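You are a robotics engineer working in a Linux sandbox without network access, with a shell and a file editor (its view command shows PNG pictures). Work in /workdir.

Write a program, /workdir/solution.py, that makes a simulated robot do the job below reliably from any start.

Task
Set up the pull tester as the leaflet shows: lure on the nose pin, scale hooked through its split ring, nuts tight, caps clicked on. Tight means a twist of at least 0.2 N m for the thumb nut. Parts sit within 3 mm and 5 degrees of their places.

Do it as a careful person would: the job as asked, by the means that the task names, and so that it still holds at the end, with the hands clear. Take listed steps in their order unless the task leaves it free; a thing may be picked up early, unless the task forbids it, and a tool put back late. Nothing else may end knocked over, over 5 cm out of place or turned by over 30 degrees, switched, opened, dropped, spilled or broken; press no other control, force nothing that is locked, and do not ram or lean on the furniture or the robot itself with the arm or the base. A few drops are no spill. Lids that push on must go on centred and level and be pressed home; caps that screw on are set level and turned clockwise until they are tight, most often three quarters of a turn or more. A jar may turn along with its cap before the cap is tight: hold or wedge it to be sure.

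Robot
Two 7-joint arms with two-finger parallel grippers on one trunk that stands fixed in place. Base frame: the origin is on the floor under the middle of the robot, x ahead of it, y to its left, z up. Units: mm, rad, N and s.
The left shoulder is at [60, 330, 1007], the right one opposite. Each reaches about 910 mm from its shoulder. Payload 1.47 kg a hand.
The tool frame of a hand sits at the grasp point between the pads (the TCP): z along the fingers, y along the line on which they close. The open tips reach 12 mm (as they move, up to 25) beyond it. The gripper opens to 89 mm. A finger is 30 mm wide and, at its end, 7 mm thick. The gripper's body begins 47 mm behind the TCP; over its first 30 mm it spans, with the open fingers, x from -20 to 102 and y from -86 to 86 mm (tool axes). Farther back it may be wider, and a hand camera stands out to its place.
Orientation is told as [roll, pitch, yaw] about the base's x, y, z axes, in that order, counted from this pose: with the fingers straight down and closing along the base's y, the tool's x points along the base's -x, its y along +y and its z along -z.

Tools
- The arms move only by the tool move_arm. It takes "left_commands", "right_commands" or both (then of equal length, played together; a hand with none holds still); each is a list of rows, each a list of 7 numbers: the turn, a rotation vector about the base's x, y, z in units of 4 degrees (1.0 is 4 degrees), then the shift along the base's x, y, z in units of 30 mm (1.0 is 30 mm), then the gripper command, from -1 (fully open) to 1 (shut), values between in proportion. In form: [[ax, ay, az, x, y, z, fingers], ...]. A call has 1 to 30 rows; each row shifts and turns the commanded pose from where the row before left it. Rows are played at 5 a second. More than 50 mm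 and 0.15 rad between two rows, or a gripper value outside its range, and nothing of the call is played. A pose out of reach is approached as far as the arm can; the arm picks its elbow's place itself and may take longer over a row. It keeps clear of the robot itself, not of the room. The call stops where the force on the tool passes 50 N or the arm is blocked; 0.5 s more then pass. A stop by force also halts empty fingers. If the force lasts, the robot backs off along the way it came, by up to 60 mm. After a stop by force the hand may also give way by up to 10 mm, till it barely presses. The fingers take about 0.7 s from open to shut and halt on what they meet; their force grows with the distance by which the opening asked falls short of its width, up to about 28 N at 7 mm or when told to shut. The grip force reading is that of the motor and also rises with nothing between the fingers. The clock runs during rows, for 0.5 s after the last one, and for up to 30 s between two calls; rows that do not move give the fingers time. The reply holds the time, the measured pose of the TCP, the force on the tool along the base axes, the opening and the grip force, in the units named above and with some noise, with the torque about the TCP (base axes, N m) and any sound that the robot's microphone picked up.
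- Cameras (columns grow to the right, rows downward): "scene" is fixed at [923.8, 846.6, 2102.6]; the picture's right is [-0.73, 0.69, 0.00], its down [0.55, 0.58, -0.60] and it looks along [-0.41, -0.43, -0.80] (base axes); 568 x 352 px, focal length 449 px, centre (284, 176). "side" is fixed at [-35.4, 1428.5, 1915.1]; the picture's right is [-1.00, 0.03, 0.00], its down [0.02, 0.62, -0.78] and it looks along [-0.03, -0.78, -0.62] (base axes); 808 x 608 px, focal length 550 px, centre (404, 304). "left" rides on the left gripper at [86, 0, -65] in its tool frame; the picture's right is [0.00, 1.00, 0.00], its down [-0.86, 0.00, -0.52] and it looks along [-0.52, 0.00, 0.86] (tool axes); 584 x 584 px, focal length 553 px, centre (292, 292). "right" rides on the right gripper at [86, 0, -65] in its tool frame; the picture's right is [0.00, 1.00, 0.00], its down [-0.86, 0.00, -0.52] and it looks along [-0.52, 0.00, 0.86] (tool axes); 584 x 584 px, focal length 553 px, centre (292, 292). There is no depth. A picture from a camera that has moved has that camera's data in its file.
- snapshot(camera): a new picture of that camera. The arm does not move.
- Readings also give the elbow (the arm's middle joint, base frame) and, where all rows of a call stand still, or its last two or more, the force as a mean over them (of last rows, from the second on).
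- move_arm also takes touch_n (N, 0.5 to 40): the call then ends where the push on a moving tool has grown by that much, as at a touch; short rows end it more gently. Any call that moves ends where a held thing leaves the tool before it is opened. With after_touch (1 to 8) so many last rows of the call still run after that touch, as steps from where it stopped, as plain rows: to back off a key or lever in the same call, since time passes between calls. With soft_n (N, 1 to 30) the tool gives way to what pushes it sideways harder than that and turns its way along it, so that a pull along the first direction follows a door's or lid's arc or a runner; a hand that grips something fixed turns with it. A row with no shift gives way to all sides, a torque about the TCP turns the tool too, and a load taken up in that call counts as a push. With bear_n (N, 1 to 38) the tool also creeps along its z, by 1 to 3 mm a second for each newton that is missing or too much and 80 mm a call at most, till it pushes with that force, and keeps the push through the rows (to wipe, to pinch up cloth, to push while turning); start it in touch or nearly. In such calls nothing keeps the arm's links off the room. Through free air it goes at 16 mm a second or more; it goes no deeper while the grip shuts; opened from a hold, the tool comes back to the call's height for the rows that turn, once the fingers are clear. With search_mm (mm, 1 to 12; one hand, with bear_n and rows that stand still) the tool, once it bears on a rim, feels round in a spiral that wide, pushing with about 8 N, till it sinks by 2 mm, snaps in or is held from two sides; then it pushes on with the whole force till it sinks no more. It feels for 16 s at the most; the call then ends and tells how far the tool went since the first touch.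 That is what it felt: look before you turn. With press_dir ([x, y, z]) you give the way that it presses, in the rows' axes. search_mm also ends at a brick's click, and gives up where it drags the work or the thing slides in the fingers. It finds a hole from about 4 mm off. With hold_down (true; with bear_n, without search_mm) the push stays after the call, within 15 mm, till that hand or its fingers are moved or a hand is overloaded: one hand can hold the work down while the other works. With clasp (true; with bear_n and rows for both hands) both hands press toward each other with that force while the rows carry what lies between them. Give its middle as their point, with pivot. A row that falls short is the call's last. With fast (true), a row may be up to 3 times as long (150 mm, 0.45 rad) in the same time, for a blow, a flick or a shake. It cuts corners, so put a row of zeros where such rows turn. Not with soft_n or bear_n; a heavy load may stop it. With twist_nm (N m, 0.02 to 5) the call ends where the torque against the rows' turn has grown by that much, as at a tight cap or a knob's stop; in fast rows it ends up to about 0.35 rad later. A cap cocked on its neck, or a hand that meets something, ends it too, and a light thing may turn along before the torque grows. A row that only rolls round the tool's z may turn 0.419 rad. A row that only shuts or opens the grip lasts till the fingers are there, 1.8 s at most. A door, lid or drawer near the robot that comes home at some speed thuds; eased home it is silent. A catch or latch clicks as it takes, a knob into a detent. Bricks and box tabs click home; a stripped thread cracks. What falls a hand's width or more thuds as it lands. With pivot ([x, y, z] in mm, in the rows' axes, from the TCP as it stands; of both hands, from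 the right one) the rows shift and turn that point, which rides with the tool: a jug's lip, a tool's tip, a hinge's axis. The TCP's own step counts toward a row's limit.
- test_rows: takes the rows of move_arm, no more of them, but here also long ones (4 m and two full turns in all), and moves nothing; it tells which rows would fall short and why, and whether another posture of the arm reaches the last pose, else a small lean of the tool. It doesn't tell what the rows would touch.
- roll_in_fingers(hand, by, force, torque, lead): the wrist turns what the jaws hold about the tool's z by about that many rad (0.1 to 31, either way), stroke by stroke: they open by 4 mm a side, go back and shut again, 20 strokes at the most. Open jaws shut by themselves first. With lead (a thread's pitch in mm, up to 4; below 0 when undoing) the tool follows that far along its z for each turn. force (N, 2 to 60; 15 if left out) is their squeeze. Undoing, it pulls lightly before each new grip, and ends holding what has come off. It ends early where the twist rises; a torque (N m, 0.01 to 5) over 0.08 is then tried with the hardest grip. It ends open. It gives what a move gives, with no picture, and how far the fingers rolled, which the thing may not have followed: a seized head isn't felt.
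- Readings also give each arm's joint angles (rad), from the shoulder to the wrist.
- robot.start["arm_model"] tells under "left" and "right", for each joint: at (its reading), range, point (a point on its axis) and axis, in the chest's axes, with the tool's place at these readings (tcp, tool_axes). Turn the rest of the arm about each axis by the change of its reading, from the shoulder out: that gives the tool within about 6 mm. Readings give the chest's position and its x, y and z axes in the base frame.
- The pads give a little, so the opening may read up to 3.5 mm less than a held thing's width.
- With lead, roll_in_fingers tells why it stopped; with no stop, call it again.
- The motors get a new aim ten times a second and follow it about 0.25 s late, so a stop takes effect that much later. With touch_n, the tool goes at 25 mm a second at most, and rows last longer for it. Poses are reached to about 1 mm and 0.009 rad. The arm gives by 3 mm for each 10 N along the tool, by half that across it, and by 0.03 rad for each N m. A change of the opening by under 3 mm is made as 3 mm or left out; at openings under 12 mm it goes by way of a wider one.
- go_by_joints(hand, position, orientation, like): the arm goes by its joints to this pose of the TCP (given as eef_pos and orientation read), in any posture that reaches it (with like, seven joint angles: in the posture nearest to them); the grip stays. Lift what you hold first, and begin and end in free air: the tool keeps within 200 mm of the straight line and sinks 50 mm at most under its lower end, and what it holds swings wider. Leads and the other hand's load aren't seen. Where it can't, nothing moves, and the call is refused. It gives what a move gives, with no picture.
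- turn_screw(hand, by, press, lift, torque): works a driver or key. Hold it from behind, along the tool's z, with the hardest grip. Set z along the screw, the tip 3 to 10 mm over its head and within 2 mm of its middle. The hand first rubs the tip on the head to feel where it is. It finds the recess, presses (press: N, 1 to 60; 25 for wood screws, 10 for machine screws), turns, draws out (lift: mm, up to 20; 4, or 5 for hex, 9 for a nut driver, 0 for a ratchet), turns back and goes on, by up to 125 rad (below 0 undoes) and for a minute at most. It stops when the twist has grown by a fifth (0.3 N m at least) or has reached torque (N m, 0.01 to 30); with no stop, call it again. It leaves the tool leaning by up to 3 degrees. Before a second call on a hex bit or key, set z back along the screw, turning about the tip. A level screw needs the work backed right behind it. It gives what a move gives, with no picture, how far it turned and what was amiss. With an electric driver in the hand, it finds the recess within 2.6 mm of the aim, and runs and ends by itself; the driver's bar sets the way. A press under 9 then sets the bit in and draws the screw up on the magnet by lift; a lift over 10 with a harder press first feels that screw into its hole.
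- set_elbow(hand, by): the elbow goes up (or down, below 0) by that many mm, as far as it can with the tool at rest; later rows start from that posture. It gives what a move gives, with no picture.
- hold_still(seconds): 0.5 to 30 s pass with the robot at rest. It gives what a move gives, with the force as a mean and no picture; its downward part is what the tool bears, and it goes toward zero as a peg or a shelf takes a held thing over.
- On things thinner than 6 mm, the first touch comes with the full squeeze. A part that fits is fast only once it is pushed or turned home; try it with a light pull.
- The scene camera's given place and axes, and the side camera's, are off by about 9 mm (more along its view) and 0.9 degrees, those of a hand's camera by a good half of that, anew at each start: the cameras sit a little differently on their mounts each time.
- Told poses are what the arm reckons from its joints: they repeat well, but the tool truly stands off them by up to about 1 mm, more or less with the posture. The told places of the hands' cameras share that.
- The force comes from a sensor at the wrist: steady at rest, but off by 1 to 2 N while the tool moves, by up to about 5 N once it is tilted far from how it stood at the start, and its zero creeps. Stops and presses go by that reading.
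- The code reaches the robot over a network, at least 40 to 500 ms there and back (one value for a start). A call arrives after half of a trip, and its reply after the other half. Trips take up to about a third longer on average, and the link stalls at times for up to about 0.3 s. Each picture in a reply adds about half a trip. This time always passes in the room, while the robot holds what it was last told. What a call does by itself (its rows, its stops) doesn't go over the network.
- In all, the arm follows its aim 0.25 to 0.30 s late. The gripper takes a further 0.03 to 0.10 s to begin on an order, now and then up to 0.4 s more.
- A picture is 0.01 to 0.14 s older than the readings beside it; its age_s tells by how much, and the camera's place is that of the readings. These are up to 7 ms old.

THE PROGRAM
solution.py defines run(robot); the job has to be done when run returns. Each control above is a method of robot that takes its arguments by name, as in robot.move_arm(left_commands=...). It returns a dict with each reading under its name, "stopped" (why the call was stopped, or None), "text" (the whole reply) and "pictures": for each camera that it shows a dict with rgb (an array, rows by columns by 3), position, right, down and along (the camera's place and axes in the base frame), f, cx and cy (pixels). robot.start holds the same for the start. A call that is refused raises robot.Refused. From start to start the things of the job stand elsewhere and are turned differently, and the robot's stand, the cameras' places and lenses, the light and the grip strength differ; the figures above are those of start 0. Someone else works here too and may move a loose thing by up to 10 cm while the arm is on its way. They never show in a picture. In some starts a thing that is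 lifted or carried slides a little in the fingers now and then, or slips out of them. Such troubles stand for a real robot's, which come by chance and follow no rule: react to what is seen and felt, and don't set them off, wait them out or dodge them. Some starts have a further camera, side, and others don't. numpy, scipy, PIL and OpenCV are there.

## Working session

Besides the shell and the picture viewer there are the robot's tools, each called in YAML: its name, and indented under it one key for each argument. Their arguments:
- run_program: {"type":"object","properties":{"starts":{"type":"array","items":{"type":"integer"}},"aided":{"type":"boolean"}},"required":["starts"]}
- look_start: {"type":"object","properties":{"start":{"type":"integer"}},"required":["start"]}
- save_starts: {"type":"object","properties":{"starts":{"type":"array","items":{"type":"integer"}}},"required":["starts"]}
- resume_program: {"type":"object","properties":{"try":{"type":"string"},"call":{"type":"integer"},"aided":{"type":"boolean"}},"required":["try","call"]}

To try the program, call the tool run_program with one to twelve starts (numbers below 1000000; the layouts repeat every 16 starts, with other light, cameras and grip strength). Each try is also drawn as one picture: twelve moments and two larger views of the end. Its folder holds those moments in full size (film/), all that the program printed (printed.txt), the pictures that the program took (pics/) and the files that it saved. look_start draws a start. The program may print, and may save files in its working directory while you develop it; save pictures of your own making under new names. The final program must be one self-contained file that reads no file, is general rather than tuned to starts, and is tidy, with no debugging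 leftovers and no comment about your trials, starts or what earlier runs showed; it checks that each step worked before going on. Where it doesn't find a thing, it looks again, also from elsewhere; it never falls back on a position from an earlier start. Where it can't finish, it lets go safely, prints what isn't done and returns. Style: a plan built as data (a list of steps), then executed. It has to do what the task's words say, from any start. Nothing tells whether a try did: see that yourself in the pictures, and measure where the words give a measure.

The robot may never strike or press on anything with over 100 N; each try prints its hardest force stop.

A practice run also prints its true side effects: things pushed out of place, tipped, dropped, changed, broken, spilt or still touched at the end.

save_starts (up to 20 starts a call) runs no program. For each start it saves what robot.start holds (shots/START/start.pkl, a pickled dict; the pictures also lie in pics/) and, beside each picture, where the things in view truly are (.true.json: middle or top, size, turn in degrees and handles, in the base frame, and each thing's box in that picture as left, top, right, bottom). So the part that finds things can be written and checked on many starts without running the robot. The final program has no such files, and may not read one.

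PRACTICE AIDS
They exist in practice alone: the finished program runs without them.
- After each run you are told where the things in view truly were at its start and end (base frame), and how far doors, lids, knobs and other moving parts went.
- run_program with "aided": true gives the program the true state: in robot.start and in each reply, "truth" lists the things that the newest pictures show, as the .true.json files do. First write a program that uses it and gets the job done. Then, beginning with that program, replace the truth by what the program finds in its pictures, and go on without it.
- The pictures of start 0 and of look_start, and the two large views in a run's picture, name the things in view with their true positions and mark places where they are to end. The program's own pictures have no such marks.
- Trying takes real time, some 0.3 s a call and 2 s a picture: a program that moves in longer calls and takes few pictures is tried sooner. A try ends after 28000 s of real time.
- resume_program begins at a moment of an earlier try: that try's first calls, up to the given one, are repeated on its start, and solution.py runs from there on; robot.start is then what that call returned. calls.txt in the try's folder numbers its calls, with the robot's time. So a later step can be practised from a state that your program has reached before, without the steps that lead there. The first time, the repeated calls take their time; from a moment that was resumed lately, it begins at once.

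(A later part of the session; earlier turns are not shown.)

```bash
cd /workdir; cat src/f_plan.py
```

```text
# ---------------------------------------------------------------------------
# Choosing views, grasps and places to set a part down between two grasps
# ---------------------------------------------------------------------------

SLACK = 4.5     # between an open finger and the part
FOCUSES = [(580, 0), (470, 0), (520, 200), (520, -200)]     # about which parts are set down on their way
TIGHT = 0.21    # N m
PITCH = 1.0     # of the studs' thread


def facing(eyes, target, ups):
    """The poses of the tool for which the camera looks from each eye at the target."""
    along = unit(target - eyes)
    right = unit(np.cross(along, ups))
    return pose(eyes, np.stack([right, np.cross(along, right), along], -1)) @ inv(CAMERA)


def choose_view(arms, target, distance, ground, in_the_way, taken, rolled):
    """An arm and a pose from which it sees the target, well apart from the views already taken.

    `rolled` is the weight of having the camera turned differently about its own axis too."""
    far, slant, heading, roll = (a.ravel() for a in np.meshgrid(
        (1, 1.2, 1.5, 2), (0.2, 0.45, 0.7), np.arange(12) * PI / 6, np.arange(8) * PI / 4))
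    rays = np.column_stack([np.sin(slant) * np.cos(heading), np.sin(slant) * np.sin(heading), np.cos(slant)])
    tools = facing(target + distance * far[:, None] * rays, target, rot(roll[:, None] * EZ) @ EX)
    points = apply(tools, hand_outline())
    free = (tools[:, 2, 2] < -math.cos(STEEPEST)) & (ground.gap(points, 20) > 20)
    free &= points[..., 2].min(1) > ground.table + 95
    sight = target + rays[:, None] * np.arange(15, 200, 6)[:, None]
    costs = 3 * far + 2 * np.abs(slant - 0.47) + 3 * (in_the_way.gap(sight) < 0) + np.where(free, 0, np.inf)
    for view in taken:
        costs += 4 * np.maximum(1 - np.arccos(np.clip(rays @ unit(view.eye - target), -1, 1)) / 0.9, 0)
        costs += rolled * np.maximum(tools[:, :3, 1] @ view.tool[:3, 1], 0)
    costs = np.array([costs + arm.strain(tools) + 1.5 * arm.parked
                      + 0.6 * np.abs(arm.joints(tools)[0] - arm.read('joint angles')).max(1) for arm in arms])
    which, best = np.unravel_index(costs.argmin(), costs.shape)
    if np.isinf(costs[which, best]):
        raise Setback('no hand can look there')
    return arms[which], tools[best]


@functools.cache
class Grasps:
    """The ways to grip a kind of part: the tool's pose in the part's frame, the width, where the pads bear, a cost."""

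    def __init__(self, kind):
        found = [grasp for hold in kind.holds for grasp in self.around(kind, *hold)]
        self.T, self.width, self.spot, self.cost = map(np.array, zip(*found))

    @staticmethod
    def around(kind, axis, width, centre, half):
        face = np.unique(np.array(list(itertools.product(np.linspace(-1, 1, 7), repeat=3))) * half, axis=0)
        boxes = np.sort(hand_boxes(width + 1, width + 2 * SLACK), axis=-1)
        cloud = thinned(kind.shape.cloud, 5) - centre
        asides = (-10, -5, 0, 5, 10) if kind.round else (-10, 0, 10)
        for y, angle in itertools.product((axis, -axis), np.arange(36) * PI / 18):
            z = rot(angle * axis) @ np.roll(axis, 1)
            R = np.stack([np.cross(y, z), y, z], 1)
            spots, body = face @ R, cloud @ R
            reaches = [(spots[:, 2].min() + depth, asides, 3) for depth in (3.2, 5, 7.5, 11, 16, 24)]
            if kind.sheet and abs(z[0]) > 0.7:      # where it lies flat, the pads' corners go down to its underside
                deepest = (kind.sheet / 2 - 0.4 - 15 * abs(R[0, 0])) / abs(z[0])
                reaches += [(deepest - aside * R[0, 0] / z[0], [aside], 1.4) for aside in (-16, -12, 0, 12, 16)]
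            for tip, xs, least in reaches:
                origins = np.outer(xs, EX) + (tip - fingertip(width)) * EZ
                near = body[(np.abs(body[:, 1]) > width / 2) | (body[:, 2] < origins[0, 2] - 45), None]
                for origin in origins if tip < spots[:, 2].max() + 8 else ():
                    inset = np.minimum(15 - np.abs(spots[:, 0] - origin[0]), tip - spots[:, 2])
                    in_the_way = ((near - origin > boxes[..., 0]) & (near - origin < boxes[..., 1])).all(-1)
                    if inset.max() > least and not in_the_way.any():
                        touched = face[inset > 0] + centre
                        spot = touched.mean(0)
                        cost = 6 / inset.max() + 4 / (2 + norm(touched.std(0))) + norm(spot - kind.middle) / 60
                        yield pose(centre + R @ origin, R), width, spot, cost


def approach(T):
    """The way along which the open fingers leave a part: as near to straight up as their planes allow."""
    return unit(EZ - T[2, 1] * T[:3, 1])


def rate_tools(arms, tools, widths, ground, rise):
    """A cost for each arm and each pose of the tool; infinite where it can't get there, or rise from there."""
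    costs = np.where(tools[:, 2, 2] < -math.cos(STEEPEST), 3 * (1 + tools[:, 2, 2]), np.inf)
    for width in np.unique(widths):
        ends, body = hand_points(width, width + 2 * SLACK)
        checks = ((hand_outline(width, width + 2 * SLACK), 0, 0.2, 0.2), (ends, 2, 0.2, 3), (body, 8, 4, 10))
        for points, grow, least, ample in checks:
            left = np.flatnonzero(np.isfinite(costs) & (widths == width))
            for some in np.array_split(left, 1 + len(left) * len(points) // 50000):
                placed = apply(tools[some], points)
                gap, crowded = ground.gap(placed, grow), grow and ground.gap(placed, grow + 7) < -8
                costs[some] += np.where(gap > least, np.maximum(1 - gap / ample, 0) + 6 * (gap < 1.2) + crowded, np.inf)
    left, costs = np.isfinite(costs), np.tile(costs, (len(arms), 1))
    costs[:, left] += [np.maximum(arm.strain(tools[left]), arm.strain(shifted(tools[left], rise * EZ))) for arm in arms]
    return costs


class Station:
    """A pose of a part, and what it costs each arm to have each grasp on it there.

    With `askew`, the pads may also meet the part at so slight an angle that it rolls into line as they shut."""

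    def __init__(self, arms, kind, T, ground, rise=25, askew=(0,)):
        grasps = Grasps(kind)
        spins, angles = np.repeat(kind.spins, len(askew), axis=0), np.tile(askew, len(kind.spins))
        tools = np.array([T @ spin @ turned(grasps.T, angle * grasps.T[:, :3, 0], grasps.spot) if angle
                          else T @ spin @ grasps.T for spin, angle in zip(spins, angles)])
        costs = rate_tools(arms, tools.reshape(-1, 4, 4), np.tile(grasps.width, len(tools)), ground, rise)
        costs = costs.reshape(len(arms), len(tools), -1) + 20 * np.abs(angles)[:, None]
        costs += 2 * np.abs(tools[..., 2, 1]) * kind.round
        best = costs.argmin(1)
        self.costs, self.poses = costs.min(1), T @ spins[best]
        self.tools = np.float32(tools[best, np.arange(len(grasps.T))])


def free_places(kind, R, room, ground, focus):
    """Poses with this tilt on flat, empty spots near the focus."""
    grid = Grid((570, 0), (130, 300), 10.0)
    spots = grid.points(0).reshape(-1, 3)
    for yaw in np.arange(0, 2 * PI, 2 * PI if kind.round and abs(R[2, 2]) > 0.9 else PI / 6):
        poses = pose(spots - rot(yaw * EZ) @ R @ kind.middle, rot(yaw * EZ) @ R)
        space = ground.space(room)[ground.index(apply(poses, kind.shape.skin))].min(1)
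        merit = np.minimum(space, 40) - np.abs(spots[:, 1] - focus[1]) / 8 - np.maximum(spots[:, 0] - focus[0], 0) / 4
        merit[space < 10] = -np.inf
        if np.isfinite(merit.max()):
            yield ground.drop(kind.shape.hull, poses[merit.argmax()], 0)


def stopovers(arms, kind, room, ground, focus):
    """(station where the part is let go, station where it then lies, cost) for each way to set it down."""
    for i, rest in enumerate(kind.rests):
        size = np.ptp(kind.shape.hull @ rest.T, axis=0)
        for T in free_places(kind, rest, room, ground, focus):
            lying = Station(arms, kind, T, ground)
            yield lying, lying, 3 + 0.5 * size[2] / size[:2].min()
            for lean in (lean for index, lean in kind.rolls if index == i):
                leaning = ground.drop(kind.shape.hull, turned(T, T[:3, :3] @ lean, apply(T, kind.middle)), 0)
                yield Station(arms, kind, leaning, ground), lying, 5


Carry = collections.namedtuple('Carry', 'arm grasp width start tool end last')


def plan_carry(arms, thing, goal, room, last_costs, doubts, focuses):
    """The next carry on the cheapest way to the goal, which is a Station.

    Stopovers near the focuses change the grasp or the arm."""
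    kind, grasps, ground = thing.kind, Grasps(thing.kind), Ground(room.table, room.without(thing))
    start = Station(arms, kind, thing.T, ground)
    if start.costs.min() > 2:
        start = Station(arms, kind, thing.T, ground, askew=(0, -0.12, 0.12))
    if np.isinf(start.costs.min()):
        raise Miss(f'no grasp fits the {kind.name} where it lies')
    grip, ways, onward = grasps.cost + doubts, [], [goal.costs + last_costs]
    totals, least = start.costs + grip + np.array(onward), (start.costs + grip).min() + (onward[0] + grip).min()
    for count, focus in enumerate(focuses):
        if totals.min() > least + (25 if count else 4):
            ways += stopovers(arms, kind, room, ground, focus)
            for _ in range(4):
                best = np.min(onward, axis=0) + grip
                onward = onward[:1] + [put.costs + cost + (get.costs + best).min() for put, get, cost in ways]
            totals = start.costs + grip + np.array(onward)
    stations = [goal] + [put for put, _, _ in ways]
    if np.isinf(totals.min()):
        raise Miss(f'no grasp takes the {kind.name} to its place')
    where, arm, i = np.unravel_index(totals.argmin(), totals.shape)
    return Carry(arms[arm], grasps.T[i], grasps.width[i], start.poses[arm, i], start.tools[arm, i].astype(float),
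                 stations[where].poses[arm, i], where == 0)


def rate_pushes(arms, points, grounds):
    """The cheapest way to have the ends of the shut fingers at these points in turn: cost, arm and tool poses."""
    lean, heading = (a.reshape(-1, 1) for a in np.meshgrid(np.arange(-4, 5) * 0.15, np.arange(24) * PI / 12))
    R = rot(heading * EZ) @ rot(lean * EY) @ DOWN
    corners = np.column_stack([-15 * np.sign(R[:, 2, 0].round(3)), 0 * lean, fingertip(0) + 0 * lean])
    tools = pose(points[:, None] - (R @ corners[..., None])[..., 0], R)
    costs = sum(rate_tools(arms, stop, np.zeros(len(R)), ground, 25) for stop, ground in zip(tools, grounds))
    which, best = np.unravel_index((costs + 0.5 * (lean[:, 0] != 0)).argmin(), costs.shape)
    return costs[which, best], arms[which], tools[:, best]


def choose_shove(arms, thing, room, random):
    """An arm, and the first and last pose of its tool, for pushing a part out into the open."""
    ground, cluttered = Ground(room.table, room.without(thing)), Ground(room.table, room.things)
    skin, cloud = apply(thing.T, thing.shape.skin), apply(thing.T, thing.shape.cloud) - thing.middle
    found = [(math.inf, None, None)]
    for way, length in itertools.product(rot(np.outer(np.arange(12) * PI / 6, EZ)) @ EX, (20, 40, 70)):
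        path = skin + np.linspace(0, length, 12)[:, None, None] * way
        met = cloud[np.abs(cloud @ np.cross(way, EZ)) < 10]
        rear = -(met @ way).min()
        line = thing.middle + (np.linspace(-22, length - 8, 12) - rear)[:, None] * way
        line[:, 2] = ground.height(line, 16).max() + 1.9
        if (line[0, 2] < thing.middle[2] + met[:, 2].max() - 1.5 and ground.gap(path, -3).min() > -2
                and room.bare[room.grid.index(path[-1])].all()):
            cost, arm, tools = rate_pushes(arms, line[[0, -1]], (cluttered, ground))
            space = min(ground.space(room)[ground.index(path[-1])].min(), 20)
            found.append((cost - space / 2 + length / 10 + rear / 4 + 3 * random.random(), arm, tools))
    cost, arm, tools = min(found, key=operator.itemgetter(0))
    if np.isinf(cost):
        raise Setback(f'the {thing.kind.name} can be neither gripped nor pushed free')
    return arm, tools


class Twister:
    """The arm and the grasp that turn the nut at this place in the least time, stroke by stroke."""

    def __init__(self, arms, place, ground):
        grasps, count = Grasps(NUT), len(NUT.spins)
        tools = ((place @ NUT.spins)[:, None] @ grasps.T).reshape(-1, 4, 4)
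        costs = rate_tools(arms, tools, np.tile(grasps.width, count), ground, 35).reshape(len(arms), count, -1)
        paces = 0.095 / np.sqrt(np.maximum(norm(grasps.T[:, :2, 2]), 0.1))
        off_centre = np.abs(apply(inv(grasps.T), NUT.middle)[:, 0])     # a nut near the pads' edge works its way out
        grip, spans = grasps.cost + (off_centre / 6) ** 2, np.arange(2, 20)
        totals = np.array([np.max([np.roll(costs, i, axis=1) for i in range(span + 1)], axis=0)
                           + grip + 12 / span + 0.5 / paces for span in spans])
        if np.isinf(totals.min()):
            raise Setback('no hand can turn the nut')
        span, arm, first, i = np.unravel_index(totals.argmin(), totals.shape)
        self.arm, self.grasp, self.width, self.pace = arms[arm], grasps.T[i], grasps.width[i], paces[i]
        self.start, self.span = place @ NUT.spins[first], spans[span] * 2 * PI / count

    def tool(self, angle):
        """The tool's pose so far into a stroke."""
        return self.start @ pose(-angle / (2 * PI) * PITCH * EZ, rot(-angle * EZ)) @ self.grasp

    def angle(self):
        D = inv(self.start) @ self.arm.T @ inv(self.grasp)
        return self.span / 2 + wrap(-math.atan2(D[1, 0], D[0, 0]) - self.span / 2)

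    def turn(self, to, **options):
        angles = np.linspace(self.angle(), to, 2 + int(abs(to - self.angle()) / self.pace))[1:]
        return self.arm.play([self.tool(angle) for angle in angles], fast=bool(self.pace > 0.14), **options)

    def check_grip(self):
        if abs(self.arm.read('gripper_width') - self.width) > 3:
            raise Setback('the nut is not between the fingers')

    def grip(self):
        self.arm.fingers(0)
        self.check_grip()

    def back(self):
        self.check_grip()
        self.arm.fingers(self.width + 2 * SLACK)
        if self.turn(0):
            raise Setback('the hand met something at the nut')

    def stroke(self, by, most):
        """Turns the nut by that angle or till the twist has grown by `most`. Tells how far, and whether it resisted."""
        self.grip()
        resisted, angle = self.turn(min(by, self.span), twist_nm=most), self.angle()
        self.back()
        return angle, resisted

    def twist(self):
        lever = (self.arm.T[:3, 3] - self.start[:3, 3]) / 1000
        return (self.arm.read('ft_torque') + np.cross(lever, self.arm.read('contact_force')))[2]

    def test(self):
        """The twist that the nut bears as the fingers go slowly over one of its flats."""
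        idle, loaded = [], []
        for _ in range(3):
            self.arm.stay()
            idle.append(self.twist())
        self.grip()
        for angle in np.linspace(0.08, min(self.span, 0.7), 9):
            self.turn(angle)
            loaded.append(self.twist())
            if loaded[-1] > np.mean(idle) + 2 * TIGHT:
                break
        self.back()
        return np.mean(sorted(loaded)[-2:]) - np.mean(idle)
```

```bash
cd /workdir; cat src/b_parts.py; cat src/b2_hand.py
```

```text
# ---------------------------------------------------------------------------
# The things of the job. Each part is drawn the way round it sits on the bed.
# ---------------------------------------------------------------------------

SIDES = (-1, 1)
BOARD_THICKNESS, BED_THICKNESS = 10.0, 14.0
BED_ON_BOARD = (60, 23, BED_THICKNESS)
STUD_X, STUD_Y, STUD_TOP = 32, 107, 50
SOCKET_X, SOCKET_YS = -36, (59, -15)
PIVOT = (30, -130, 0)
PEG_X = -30


def board_shape():
    s = Shape(4).box((-120, 120), (-350, 350), (-BOARD_THICKNESS, 0), 'grey', 0.15)
    for y in (-225.2, -295.2):
        s.box((65.5, 104.5), (y - 5.8, y + 5.8), (0, 11), 'wood', 0.15)
    for i in SIDES:
        s.box((-75 + 3.3 * i, -75 + 10.5 * i), (-150, -100), (0, 11.5), 'wood', 0.15)
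    return s.done()


def bed_shape():
    s = Shape().box((-50, 50), (-180, 180), (-BED_THICKNESS, 0), 'blue', 0.2, bevel=1.5)
    for i in SIDES:
        s.lathe((STUD_X * i, STUD_Y, 0), [(0, 2.7), (28, 2.7)], 'steel', rims=())
        s.lathe((STUD_X * i, STUD_Y, 0), [(28, 2.9), (STUD_TOP - 1, 2.9), (STUD_TOP, 2.1)], 'steel', rims=(-1,))
        for y in SOCKET_YS:
            s.box((SOCKET_X - 12, SOCKET_X + 12), (y + 9.3 * i, y + 12 * i), (0, 12.6), 'steel')
            s.box((SOCKET_X + 9.3 * i, SOCKET_X + 12 * i), (y - 9.3, y + 9.3), (0, 12.6), 'steel')
    for y in (-10, -94):
        s.box((-20.1, 20.1), (y - 7, y + 7), (0, 18.2), 'white')
        for i in SIDES:
            s.box((16 * i, 20.1 * i), (y - 7, y + 7), (18.2, 24.5), 'white')
    s.lathe((0, 162.5, 0), [(0, 4.7), (16, 4.7)], 'steel').lathe((0, 162.5, 0), [(16, 1.2), (28.5, 1.2)], 'steel')
    s.lathe(PIVOT, [(0, 3.85), (21.3, 3.85)], 'steel').lathe((-37.7, -116.2, 0), [(0, 2.4), (10, 2.4)], 'steel')
    return s.done()


def leaflet_shape():
    return Shape(7).tent(96.5, 210, 265, 'paper').done()


def cradle_shape():
    s = Shape().box((-44, 44), (-28, 28), (0, 12), 'white')
    for i in SIDES:
        s.hole((STUD_X * i, 0, 12), 3.3).hole((STUD_X * i, 0, 0), 3.3, up=-1)
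        for j in SIDES:
            s.box((16 * i, 19 * i), (16 * j, 28 * j), (12, 17), 'white')
    return s.done()


def lure_shape():
    profile = [(-47, 2.6), (-38, 5.0), (-26, 7.6), (-12, 10.8), (2, 12.8), (16, 13.8), (26, 13.4), (36, 11.9),
               (44, 9.9), (50, 6.2), (53, 2.8), (54.5, 0.5)]
    s = Shape().lathe((0, 0, 0), profile, 'belly', axes=[0.66 * EZ, EX, EY], rims=())
    s.paint(lambda p: p[0] > -1, 'back')
    return s.ring((0, 58.5, 0), 4.15, 1.05).ring((0, -56.25, 0), 5.8, 1.2).done()


def bridge_shape():
    s = Shape().box((-43, 43), (-10.9, 10.9), (18.3, 26.2), 'orange')
    for i in SIDES:
        s.box((21.2 * i, 43 * i), (-10.9, 10.9), (0, 18.3), 'orange')
        s.hole((STUD_X * i, 0, 26.2), 3.4).hole((STUD_X * i, 0, 0), 3.4, up=-1)
    return s.done()


def nut_shape():
    s = Shape(1.5).lathe((0, 0, 0), [(0, 8), (3.8, 8)], 'brass', weight=0.5)
    s.lathe((0, 0, 0), [(3.8, 11.9), (4.8, 12.85), (13, 12.85), (14, 11.9)], 'brass')
    return s.hole((0, 0, 14), 3.4).hole((0, 0, 0), 3.4, up=-1).done()


def lever_shape():
    s = Shape().box((-84.8, 12), (-9.85, 9.85), (0, 11.8), 'steel')
    s.box((-124.7, -84.8), (-10.8, 10.8), (0, 15.3), 'red', bevel=2.5)
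    s.lathe((PEG_X, 0, 0), [(11.8, 7.45), (24, 7.45)], 'steel').lathe((PEG_X, 0, 0), [(24, 3.35), (42, 3.35)], 'steel')
    return s.hole((0, 0, 11.8), 4.47).done()


def cap_shape(colour, bore):
    s = Shape(1.5).lathe((0, 0, 0), [(0, 9.5), (13.7, 9.5), (15.3, 6), (16, 1)], colour, rims=(0, 1))
    return s.hole((0, 0, 0), bore, up=-1, weight=3).done()


def scale_shape():
    s = Shape().box((-14, 14), (-62, 62), (0, 16), 'brass')
    s.paint(lambda p: p[2] > 15.9, 'dial')
    s.ring((0, -80, 8), 8.45, 2.5).wire([(0, -62, 8), (0, -70.5, 8)], 1.25)
    return s.wire([(0, 62, 8.3), (0, 94, 8.3), (0, 97.4, 5), (0, 97.8, -4.4), (0, 97, -8.7)], 1, 1.5).done()


def post_shape():
    s = Shape(1.5).box((-7.9, 7.9), (-1.7, 7.9), (0, 60), 'black', 0.4)
    s.box((-2.45, 2.45), (-7.9, -1.7), (0, 14), 'black', 0.4)
    for i in SIDES:
        s.box((2.45 * i, 7.9 * i), (-7.9, -1.7), (0, 58), 'black', 0.4)
        s.box((3.5 * i, 7.9 * i), (-7.9, -1.7), (58, 60), 'black', 0.4)
    s.stress(lambda p: abs(p[2] - 30) > 29.9, 2.2)      # its ends tell best which way the groove faces
    return s.done()


def guard_shape():
    return Shape().box((-1.85, 1.85), (-34.4, 34.4), (0, 62), 'amber').done()


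class Kind:
    """What is known of a sort of part.

    rests: the directions that may point up where it lies;  spins: in how many turns about its z it is the same;
    twins: the turns about `middle` after which it looks nearly the same;
    holds: closing axis, width, and middle and half size of the faces that the pads may take;
    rolls: (rest, lean) for a part that is let go leaning, and then tips the rest of the way;
    sheet: the thickness along x of a plain sheet, which is also the same upside down."""

    def __init__(self, name, shape, middle, rests=(), holds=(), spins=1, twins=(), rolls=(), sheet=0.0):
        self.name, self.shape, self.middle = name, shape, np.array(middle, float)
        self.holds, self.rolls, self.round, self.sheet = holds, rolls, spins > 2, sheet
        self.rests = [rot(swing(np.array(up, float), EZ)) for up in rests]
        self.spins = pose(R=rot(np.outer(np.arange(spins) * 2 * PI / spins, EZ)))
        if sheet:
            self.spins = np.vstack([self.spins, turned(self.spins, PI * EX, self.middle)])
        self.twins = [turned(np.eye(4), turn, self.middle) for turn in twins]
        if self.round:
            heights, turns = np.linspace(-0.98, 0.98, 60), 2.4 * np.arange(60)
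            shakes = np.arccos(heights)[:, None] * np.column_stack([np.cos(turns), np.sin(turns), 0 * turns])
        else:
            shakes = [angle * axis for axis in np.eye(3) for angle in (-0.35, -0.15, 0.15, 0.35)]
            shakes += list(np.outer(np.arange(1, 12) * PI / 6, np.eye(3)[np.ptp(shape.hull, axis=0).argmax()]))
        self.shakes = [turned(np.eye(4), turn, self.middle) for turn in shakes]
        ups = np.array(rests or [EZ], float)
        self.ups = np.vstack([ups @ spin[:3, :3] for spin in self.spins])

    def leaning(self, poses):
        """The angle by which the part is off lying flat."""
        return np.arccos(np.clip((poses[..., 2, :3] @ self.ups.T).max(-1), -1, 1))

    def levelled(self, T):
        up = self.ups[(self.ups @ T[2, :3]).argmax()]
        if self.round and up[2] == 0:
            up = unit(T[2, :3] * (1, 1, 0))
        return turned(T, swing(T[:3, :3] @ up, EZ), apply(T, self.middle))


FLIPS = (PI * EX, PI * EY, PI * EZ)
ANY_WAY = (EZ, EX, -EZ)
TO_UPRIGHT = [(0, rot(i * PI / 4 * EZ) @ (0.45 * EX)) for i in range(8)]
QUARTERS = [rotvec(rot(i * PI / 2 * EZ) @ rot(j * PI * EX)) for j in range(2) for i in range(4)][1:]

BOARD = Kind('board', board_shape(), (0, 0, 0))
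BED = Kind('bed', bed_shape(), (0, 0, 0))
LEAFLET = Kind('leaflet', leaflet_shape(), (-96, 0, 0))
CRADLE = Kind('cradle', cradle_shape(), (0, 0, 6), (EZ, -EZ, EX), [(EY, 56, (0, 0, 6), (15, 0, 6))],
              spins=2, twins=FLIPS[:1])
LURE = Kind('lure', lure_shape(), (0, 12, 0), (EZ, -EZ), [(EX, 27.6, (0, 13, 0), (0, 10, 3))], twins=FLIPS[1:2])
BRIDGE = Kind('bridge', bridge_shape(), (0, 0, 14), (EZ, EY, EX, -EZ),
              [(EY, 21.8, (0, 0, 22.2), (20, 0, 4))]
              + [(EY, 21.8, (32 * i, 0, 16), (11, 0, 10)) for i in SIDES]
              + [(EZ, 26.2, (32 * i, 0, 13.1), (11, 11, 0)) for i in SIDES], spins=2, twins=FLIPS[:1])
NUT = Kind('thumb nut', nut_shape(), (0, 0, 8.9), ANY_WAY, [(EY, 25.5, (0, 0, 8.9), (1.5, 0, 4.5))],
           spins=24, twins=FLIPS[:1], rolls=TO_UPRIGHT)
LEVER = Kind('lever', lever_shape(), (-45, 0, 7), (EZ, EY, -EY),
             [(EY, 19.7, (x, 0, 6), (15, 0, 6)) for x in (-5, -22, -45)] + [(EY, 21.6, (-103, 0, 8), (15, 0, 5))]
             + [(EZ, 11.8, (-61, 0, 5.9), (15, 10, 0))], rolls=[(0, 0.7 * i * EX) for i in SIDES])
PIVOT_CAP, PEG_CAP = (Kind(name, cap_shape(colour, bore), (0, 0, 7.5), ANY_WAY, [(EY, 19, (0, 0, 7), (1, 0, 6.5))],
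                           spins=24, twins=FLIPS[:1], rolls=TO_UPRIGHT + [(1, 0.4 * i * EY) for i in SIDES])
                      for name, colour, bore in (('pivot cap', 'black', 4.25), ('peg cap', 'yellow', 3.9)))
SCALE = Kind('scale', scale_shape(), (0, 0, 8), (EZ, EX, -EX, -EZ),
             [(EX, 28, (0, y, 8), (0, 15, 8)) for y in (-40, -12, 0, 12, 40)]
             + [(EZ, 16, (x, y, 8), (7, 15, 0)) for x in (-7, 7) for y in (-25, 0, 25)],
             twins=FLIPS, rolls=[(0, 0.7 * i * EY) for i in SIDES])
POST = Kind('post', post_shape(), (0, 0, 30), (EZ, EX, -EX, EY, -EY, -EZ),
            [(EX, 15.8, (0, 0, z), (0, 8, 10)) for z in (14, 34, 50)]
            + [(EY, 15.8, (0, 0, z), (8, 0, 10)) for z in (14, 34, 50)], twins=QUARTERS)
GUARD = Kind('guard', guard_shape(), (0, 0, 31), (EZ, EX),
             [(EX, 3.7, (0, 0, 50), (0, 15, 12)), (EY, 68.8, (0, 0, 54), (1.8, 0, 8))],
             spins=2, twins=[PI / 2 * EX], sheet=3.7)


class Thing:
    """A body in the room.

    home: its pose on the bed, once it has been fitted there;  views: those in which it was last seen closely;
    caught: whether a thread or a catch holds it;  fast: whether it is tight, or has clicked home.
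    A search marks it with `odds` for its colours, the share of its edges that is `borne` out, and a `merit` in all;
    resting: whether the search took it to lie as its weight would have it."""

    def __init__(self, kind, T):
        self.kind, self.shape, self.T = kind, kind.shape, T
        self.home, self.views, self.caught, self.fast = None, [], False, False
        self.odds, self.borne, self.merit, self.resting = 0.0, 0.0, 0.0, False

    @property
    def middle(self):
        return apply(self.T, self.kind.middle)


# ---------------------------------------------------------------------------
# The hand and the arm's geometry
# ---------------------------------------------------------------------------

WIDEST = 89.0


def fingertip(opening):
    """How far the fingers end beyond the TCP; they swing on links 55 mm long."""
    return np.sqrt(55 ** 2 - (opening / 2 - 9) ** 2) - 30


def finger_boxes(closed, opened):
    """The room that the +y finger takes between two openings, as x, y and z ranges in the tool's frame."""
    near, far = closed / 2, opened / 2
    tip = max(fingertip(closed), fingertip(opened))
    return np.array([[(-15, 15), (near, far + 6.3), (tip - 47, tip)],
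                     [(-9, 9), (near + 6, far + 12.3), (tip - 50, tip - 11.5)],
                     [(-14, 14), (near + 2, far + 18), (-55, tip - 43)],
                     [(-8, 8), (near + 15, far + 30), (-80, tip - 52)],
                     [(-8, 8), (near + 30, far + 51), (-90, tip - 62)]])


@functools.cache
def finger_shape(opening):
    s = Shape(20)
    for xs, ys, zs in finger_boxes(opening - 0.8, opening + 1.5)[:4]:
        for i in SIDES:
            s.box(xs * 1.05, ys * i, zs + 0.8, 'black')
    return s.done()


BODY_BOXES = np.array([[(-22, 32), (-53, 53), (-100, -47)], [(-37, 37), (-53, 53), (-165, -100)],
                       [(-56, -28), (-19, 19), (-124, -84)], [(72, 112), (-17, 17), (-105, -64)],
                       [(30, 80), (-6, 6), (-135, -90)], [(-55, 55), (-55, 55), (-300, -165)]])


def hand_boxes(closed, opened):
    """The four boxes of the fingers' ends, then those of the rest of the hand."""
    return np.array([box * [[1], [i], [1]] for box in finger_boxes(closed, opened) for i in SIDES] + list(BODY_BOXES))


def box_points(boxes, step):
    s = Shape(step)
    for box in boxes:
        s.box(*box, 'black')
    return s.done().cloud


@functools.cache
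def hand_points(closed, opened):
    """Points on the fingers' ends, and points on the rest of the hand."""
    boxes = hand_boxes(closed, opened)
    return box_points(boxes[:4], 4), np.vstack([box_points(boxes[4:-1], 13), box_points(boxes[-1:], 25)])


@functools.cache
def hand_outline(closed=WIDEST, opened=WIDEST):
    """The corners of the hand."""
    return np.array([corner for box in hand_boxes(closed, opened) for corner in itertools.product(*box)])
```

```bash
cd /workdir; cat src/c_vision.py; cat dev/rp.py; cat dev/bed_set.py
```

```text
# ---------------------------------------------------------------------------
# Pictures, and fitting shapes to their edges
# ---------------------------------------------------------------------------

CAMERA = pose((86.3, 0, -65), np.stack([EY, -unit([0.8565, 0, 0.516]), unit([-0.516, 0, 0.8565])], 1))
TONES = np.uint8(255 * np.linspace(0, 1, 256) ** 0.65)
ROUGH = ((12, 4), (8, 2.5), (5, 1.5))       # passes of a fit: pixels searched, and pixels of scatter expected
FINE = ((4, 1.2), (3, 0.8))


class Lens:
    """What the pictures have told of one hand: how its camera sits, how far the arm stands off its readings,
    and what colour the grey board has for it."""

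    def __init__(self):
        self.mount, self.shift, self.grey = np.zeros(6), np.zeros(3), None
        self.matrix, self.vector = 0.002 * np.eye(6), np.zeros(6)

    def tool(self, picture, tcp):
        """The tool's pose for a picture. The camera's told place is steadier than the last reading of the TCP,
        but off it by two fixed amounts, one of which turns with the tool."""
        left, _, right = np.linalg.svd(np.stack([picture[key] for key in ('right', 'down', 'along')], 1))
        T = pose(picture['position'], left @ right) @ inv(CAMERA)
        rows = np.hstack([T[:3, :3], np.eye(3)])
        self.matrix += rows.T @ rows
        self.vector += rows.T @ (T[:3, 3] - tcp)
        return shifted(T, -rows @ np.linalg.solve(self.matrix, self.vector))


class View:
    """A hand camera's picture."""

    def __init__(self, picture, lens, tool, opening):
        self.told = tool @ CAMERA
        self.lens, self.own, self.hand = lens, np.zeros(6), finger_shape(round(float(opening)))
        self.f, self.centre = picture['f'], np.array([picture['cx'], picture['cy']]) - 0.5
        rgb = np.ascontiguousarray(picture['rgb'], np.uint8)
        self.size = np.array(rgb.shape[1::-1])
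        self.tones = cv2.GaussianBlur(TONES[rgb], (0, 0), 0.8)
        self.small = cv2.resize(rgb, None, fx=0.5, fy=0.5, interpolation=cv2.INTER_AREA)
        self.colours = None
        self.locate()

    def locate(self):
        self.T = stepped(stepped(shifted(self.told, self.lens.shift), self.lens.mount), self.own)
        self.eye, self.back = self.T[:3, 3], inv(self.T)
        self.tool = shifted(self.told, self.lens.shift) @ inv(CAMERA)

    def project(self, points):
        local = apply(self.back, points)
        return local[..., :2] / np.maximum(local[..., 2:], 20) * self.f + self.centre

    def inside(self, pixels, margin=0):
        return ((pixels > margin) & (pixels < self.size - 1 - margin)).all(-1)

    def hidden(self, points, things):
        hidden, rays = np.zeros(len(points), bool), unit(points - self.eye)
        for shape, T in [(self.hand, self.tool)] + [(thing.shape, thing.T) for thing in things]:
            toward = T[:3, 3] - self.eye
            near = np.flatnonzero((rays @ toward) ** 2 > toward @ toward - shape.radius ** 2)
            if len(near):
                hidden[near] |= shape.hides(-toward @ T[:3, :3], (points[near] - T[:3, 3]) @ T[:3, :3])
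        return hidden

    def cover(self, solids, T, grow):
        """Where these solids lie in the small picture."""
        mask = np.zeros(self.small.shape[:2], np.uint8)
        for corners, _ in solids:
            outline = np.clip(self.project(apply(T, corners)) / 2, -4000, 4000).astype(np.int32)
            cv2.fillConvexPoly(mask, cv2.convexHull(outline), 1)
        return cv2.dilate(mask, np.ones((2 * grow + 1,) * 2, np.uint8)) > 0

    def fingers(self, grow):
        return self.cover(self.hand.solids, self.tool, grow)


class Edges:
    """The steps in a picture's colour that lie near the edges of a thing."""

    def __init__(self, view, thing, others, reach, lying=True):
        points, tangents, weights = thing.shape.edges(apply(inv(thing.T), view.eye))
        placed = apply(thing.T, points)
        if lying:
            weights = weights * np.where(placed[:, 2] < apply(thing.T, thing.shape.hull)[:, 2].min() + 1.2, 0.15, 1)
        keep = np.flatnonzero((weights > 0) & view.inside(view.project(placed), reach + 3))
        keep = keep[~view.hidden(placed[keep], [thing] + [other for other in others if other is not thing])]
        self.view, self.thing, self.points, self.weights = view, thing, points[keep], weights[keep]
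        self.pixels = view.project(placed[keep])
        along = unit(view.project(apply(thing.T, points[keep] + 0.1 * tangents[keep])) - self.pixels)
        self.normals = along[:, ::-1] * [1, -1]
        self.places = self.strengths = np.zeros((0, 4))
        if len(keep):
            self.scan(along, reach)

    def scan(self, along, reach):
        steps = np.arange(-reach - 1, reach + 1.1, 0.5)
        lines = self.pixels[:, None] + self.normals[:, None] * steps[:, None]
        profile = sum(cv2.remap(self.view.tones, np.float32(lines + along[:, None] * aside), None,
                                cv2.INTER_CUBIC).astype(np.float32) for aside in (-1.5, 0, 1.5)) / 3
        slope = norm(profile[:, 3:] - profile[:, :-3]) / 1.5
        peaks = slope[:, 1:-1] * ((slope[:, 1:-1] > slope[:, :-2]) & (slope[:, 1:-1] >= slope[:, 2:]))
        rows, best = np.arange(len(lines))[:, None], np.argsort(-peaks, 1)[:, :4]
        before, top, after = (slope[rows, best + i] for i in range(3))
        between = np.clip((before - after) / np.minimum(before - 2 * top + after, -1e-6), -1, 1)
        self.places = steps[best + 2] + 0.25 + 0.25 * between
        strengths = np.maximum(peaks[rows, best] - 1.5, 0)
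        self.strengths = strengths / (strengths + 6)

    def misses(self, scatter):
        """For each point: by how many pixels the picture's edge lies off it, and how sure that edge is."""
        moved = self.view.project(apply(self.thing.T, self.points)) - self.pixels
        misses = self.places - (moved * self.normals).sum(1)[:, None]
        fits = self.strengths * np.exp(-0.5 * (misses / scatter) ** 2)
        total = fits.sum(1)
        return (fits * misses).sum(1) / (total + 1e-9), (fits * self.strengths).sum(1) / (total + 0.08)

    def slopes(self):
        """The points, and the pixels by which each moves across its edge for a mm along the base's axes."""
        placed, T = apply(self.thing.T, self.points), self.view.T
        local = apply(inv(T), placed)
        inward = -(self.normals * local[:, :2]).sum(1) / local[:, 2]
        return placed, np.column_stack([self.normals, inward]) * (self.view.f / local[:, 2:]) @ T[:3, :3].T


def fit(views, spreads, others, passes, axes=np.eye(3), lying=True, cameras=False):
    """Moves things till their edges lie on those of the pictures.

    spreads tells for each thing how far it may be off: mm along and rad about `axes`.
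    With `cameras`, the lenses and the place of each view are corrected too."""
    blocks = dict(spreads)
    moved = {thing: np.zeros(6) for thing in spreads}
    for view in views if cameras else ():
        blocks.update({view: [0.35] * 3 + [0.001] * 3, (view.lens, 'mount'): [7] * 3 + [0.015] * 3,
                       (view.lens, 'shift'): [0.8] * 3})
        moved.update({view: view.own, (view.lens, 'mount'): view.lens.mount, (view.lens, 'shift'): view.lens.shift})
    ends = np.cumsum([len(spread) for spread in blocks.values()])
    columns = {key: np.arange(end - len(blocks[key]), end) for key, end in zip(blocks, ends)}
    spread = np.concatenate(list(blocks.values())).astype(float)
    for reach, scatter in passes:
        found = [Edges(view, thing, others, reach, lying) for view in views for thing in spreads]
        for _ in range(3):
            matrix = np.eye(len(spread))
            vector = -np.concatenate([moved[key] for key in blocks]) / spread
            for edges in found:
                view, thing = edges.view, edges.thing
                misses, sure = edges.misses(scatter)
                points, slopes = edges.slopes()
                rows = {thing: np.hstack([slopes @ axes, np.cross(points - thing.middle, slopes) @ axes])}
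                if cameras:
                    R, arms = view.T[:3, :3], points - view.eye
                    rows[view] = rows[view.lens, 'mount'] = -np.hstack([slopes @ R, np.cross(arms, slopes) @ R])
                    rows[view.lens, 'shift'] = -slopes
                used = np.concatenate([columns[key] for key in rows])
                jacobian = np.hstack(list(rows.values())) * spread[used]
                weights = sure * edges.weights
                weights = weights / math.sqrt(1 + weights.sum() / 10) / max(0.6, scatter / 2) ** 2
                matrix[np.ix_(used, used)] += jacobian.T @ (jacobian * weights[:, None])
                vector[used] += jacobian.T @ (weights * misses)
            change = np.linalg.solve(matrix, vector) * spread
            for key in blocks:
                moved[key] += change[columns[key]]
            for thing in spreads:
                step = change[columns[thing]]
                thing.T = shifted(turned(thing.T, axes @ step[3:], thing.middle), axes @ step[:3])
            for view in views if cameras else ():
                view.locate()


def register(view, things, reach=24):
    """Turns a view till the edges of these things lie on those of its picture, however far off they were."""
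    found = [Edges(view, thing, things, 3) for thing in things]
    pixels, normals, weights = (np.concatenate([getattr(edges, name) for edges in found])
                                for name in ('pixels', 'normals', 'weights'))
    if (weights > 0.5).sum() < 100:
        return
    down, right = np.gradient(np.float32(cv2.resize(view.tones, view.small.shape[1::-1])), axis=(0, 1))
    ways, (u, v) = np.rint(np.arctan2(normals[:, 1], normals[:, 0]) * 8 / PI) % 8, (pixels / 2).astype(int).T
    score = 0
    for way in range(8):
        slope = norm(right * math.cos(way * PI / 8) + down * math.sin(way * PI / 8))
        strength, marks = slope / (slope + 8), np.zeros(slope.shape, np.float32)
        np.add.at(marks, (v, u), weights * (ways == way))
        strength = cv2.GaussianBlur(strength, (0, 0), 1.2) - cv2.GaussianBlur(strength, (0, 0), 5)
        score += cv2.matchTemplate(np.pad(strength, reach), marks, cv2.TM_CCORR)
    v, u = 2 * (np.array(np.unravel_index(score.argmax(), score.shape)) - reach) / view.f
    view.own[3:5] += (v, -u)
    view.locate()


def calibrate(views, things, passes, rounds):
    """Fits these level things and the cameras to each other, till the cameras stay as they are."""
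    for _ in range(rounds):
        before = np.array([view.lens.mount for view in views])
        for view in views:
            register(view, things)
        fit(views, dict.fromkeys(things, [6, 6, 3, 1e-4, 1e-4, 0.03]), things, passes, cameras=True)
        if np.abs(before - [view.lens.mount for view in views]).max() < 0.3:
            break


def support(views, thing, others):
    """How much of the thing's edges the pictures bear out, and how much of them should show."""
    found = [Edges(view, thing, others, 3, lying=False) for view in views]
    return (sum(edges.misses(0.7)[1] @ edges.weights for edges in found), sum(edges.weights.sum() for edges in found))
"""offline replay helpers"""
from off import *
import sol,mk,glob
exec(open('/workdir/dev/hooks.py').read().split('def _event')[0])
class Run:
    def __init__(s,run,upto=10**9):
        if isinstance(run,int): run=os.path.basename(glob.glob('/workdir/runs/%03d_*'%run)[0])
        s.V={}; s.E=[]
        for e in mk.events(run):
            if e['what']=='view':
                s.V[e['n']]=e
                if e['n']>upto: break
            else: s.E.append(e)
        if 'tool' not in next(iter(s.V.values())):
            for k,l in zip(('left','right'),s.E[-1]['state']['lens']):
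                b=np.array(l[3]); W=[s.V[n] for n in sorted(s.V) if s.V[n]['arm']==k]
                R=np.array([np.stack([w['pic'][x] for x in('right','down','along')],1)@CAMERA[:3,:3].T for w in W])
                A=np.concatenate([R,np.tile(np.eye(3),(len(R),1,1))],2); x=np.linalg.lstsq(A[:len(b)].reshape(-1,6),b.ravel(),rcond=None)[0]
                for w,r,a in zip(W,R,A): u,_,vt=np.linalg.svd(r); w['tool']=pose(w['pic']['position']-r@CAMERA[:3,3]-a@x,u@vt)
    def ev(s,what,n,i=0): return [e for e in s.E if e['what']==what and e['state']['n']==n][i]
    def job(s,e):
        class R: Refused=KeyError; start={'chest position':np.array([0,0,1006.9])}
        j=Job(R); _restore(j,e['state']); _D.truth=e['truth']; s.j=j; return j
    def view(s,n,j=None):
        e=s.V[n]; j=j or s.j; rgb=cv2.imdecode(e['png'],1)
        v=View(dict(e['pic'],rgb=rgb),j.arms[e['arm']=='right'].lens,e['tool'],e['w']); v.rgb=rgb; v.n=n; v.truth=e['truth']; return v
    def load(s,what,n,i=0):
        e=s.ev(what,n,i); j=s.job(e); V=[s.view(k) for k in e.get('views',[])]
        return e,j,V,(j.room.things[e['thing']] if 'thing' in e else None)
cmp=_cmp; D=_D; NAMES=_NAMES; KINDS=_KINDS
def show(ims,f='/tmp/o.png',cols=3):
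    while len(ims)%cols and len(ims)>cols: ims=ims+[ims[0]*0]
    cv2.imwrite(f,np.vstack([np.hstack(ims[i:i+cols]) for i in range(0,len(ims),cols)]))
def recal(run,upto=10**9):
    """run with the current calibration; returns r, redo"""
    import t9
    r=Run(run,upto); f='/tmp/cal_%s.pkl'%run
    if not os.path.exists(f):
        j,_,_=t9.survey(r,False); pickle.dump(([a.lens for a in j.arms],j.room.table),open(f,'wb'))
    lens,table=pickle.load(open(f,'rb'))
    def redo(what,n,i=0):
        e=r.ev(what,n,i); j=r.job(e)
        for a,l in zip(j.arms,lens): a.lens=l
        j.room.bed.T[2,3]=table+24; j.room.board.T[2,3]=table+10; j.room.table=table
        V=[r.view(k) for k in e['views']]; j.refit_bed(V); D.truth=list({(t['name'],tuple(t['centre'])):t for v in V for t in v.truth}.values())
        return e,j,V,j.room.things[e['thing']]
    return r,redo
from refit_set import *
def berr(j):
    t=[t for t in D.truth if t['name']=='pull tester bed']
    if not t: return np.nan,np.nan
    t=t[0]; B=j.room.bed.T
    return norm(B[:2,3]-t['centre'][:2]),(np.degrees(np.arctan2(B[1,0],B[0,0]))-t['yaw']-90)
def one(run,lo=0,hi=10**9):
    r=Run(run,hi); out=[]
    for e in r.E:
        if e['what'] not in('hand','refit') or e['state']['n']<lo: continue
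        j,V=load(r,run,e); bed=j.room.bed; B0=bed.T.copy()
        if np.mean([v.inside(v.project(apply(bed.T,bed.shape.skin))).mean() for v in V])<.1: continue
        t0=time.process_time(); j.refit_bed(V); dt=time.process_time()-t0; b,d=support(V,bed,j.room.things)
        out.append((run,e['state']['n'],e['what'],b/max(d,1),d,*berr(j),norm((bed.T-B0)[:2,3]),j.bed_lost,dt))
    return out
if __name__=='__main__':
    with mp.Pool(2) as p: R=sum(p.starmap(one,[('016_start59',380,640),('016_start50',),('016_start57',),('015_start45',),('016_start62',)],1),[])
    pickle.dump(R,open('/tmp/bed.pkl','wb'))
    for x in R:
        if x[0]=='016_start59' or x[3]<.45 or x[5]>1.8: print(x[0][9:],x[1],x[2],'%.2f due %.0f err %.1f %.1f moved %.1f'%x[3:8],x[8])
    for w in('hand','refit'): print(w,np.percentile([x[3] for x in R if x[2]==w and x[0]!='016_start59'],[0,5,25,50,75]),np.mean([x[9] for x in R if x[2]==w]))
```

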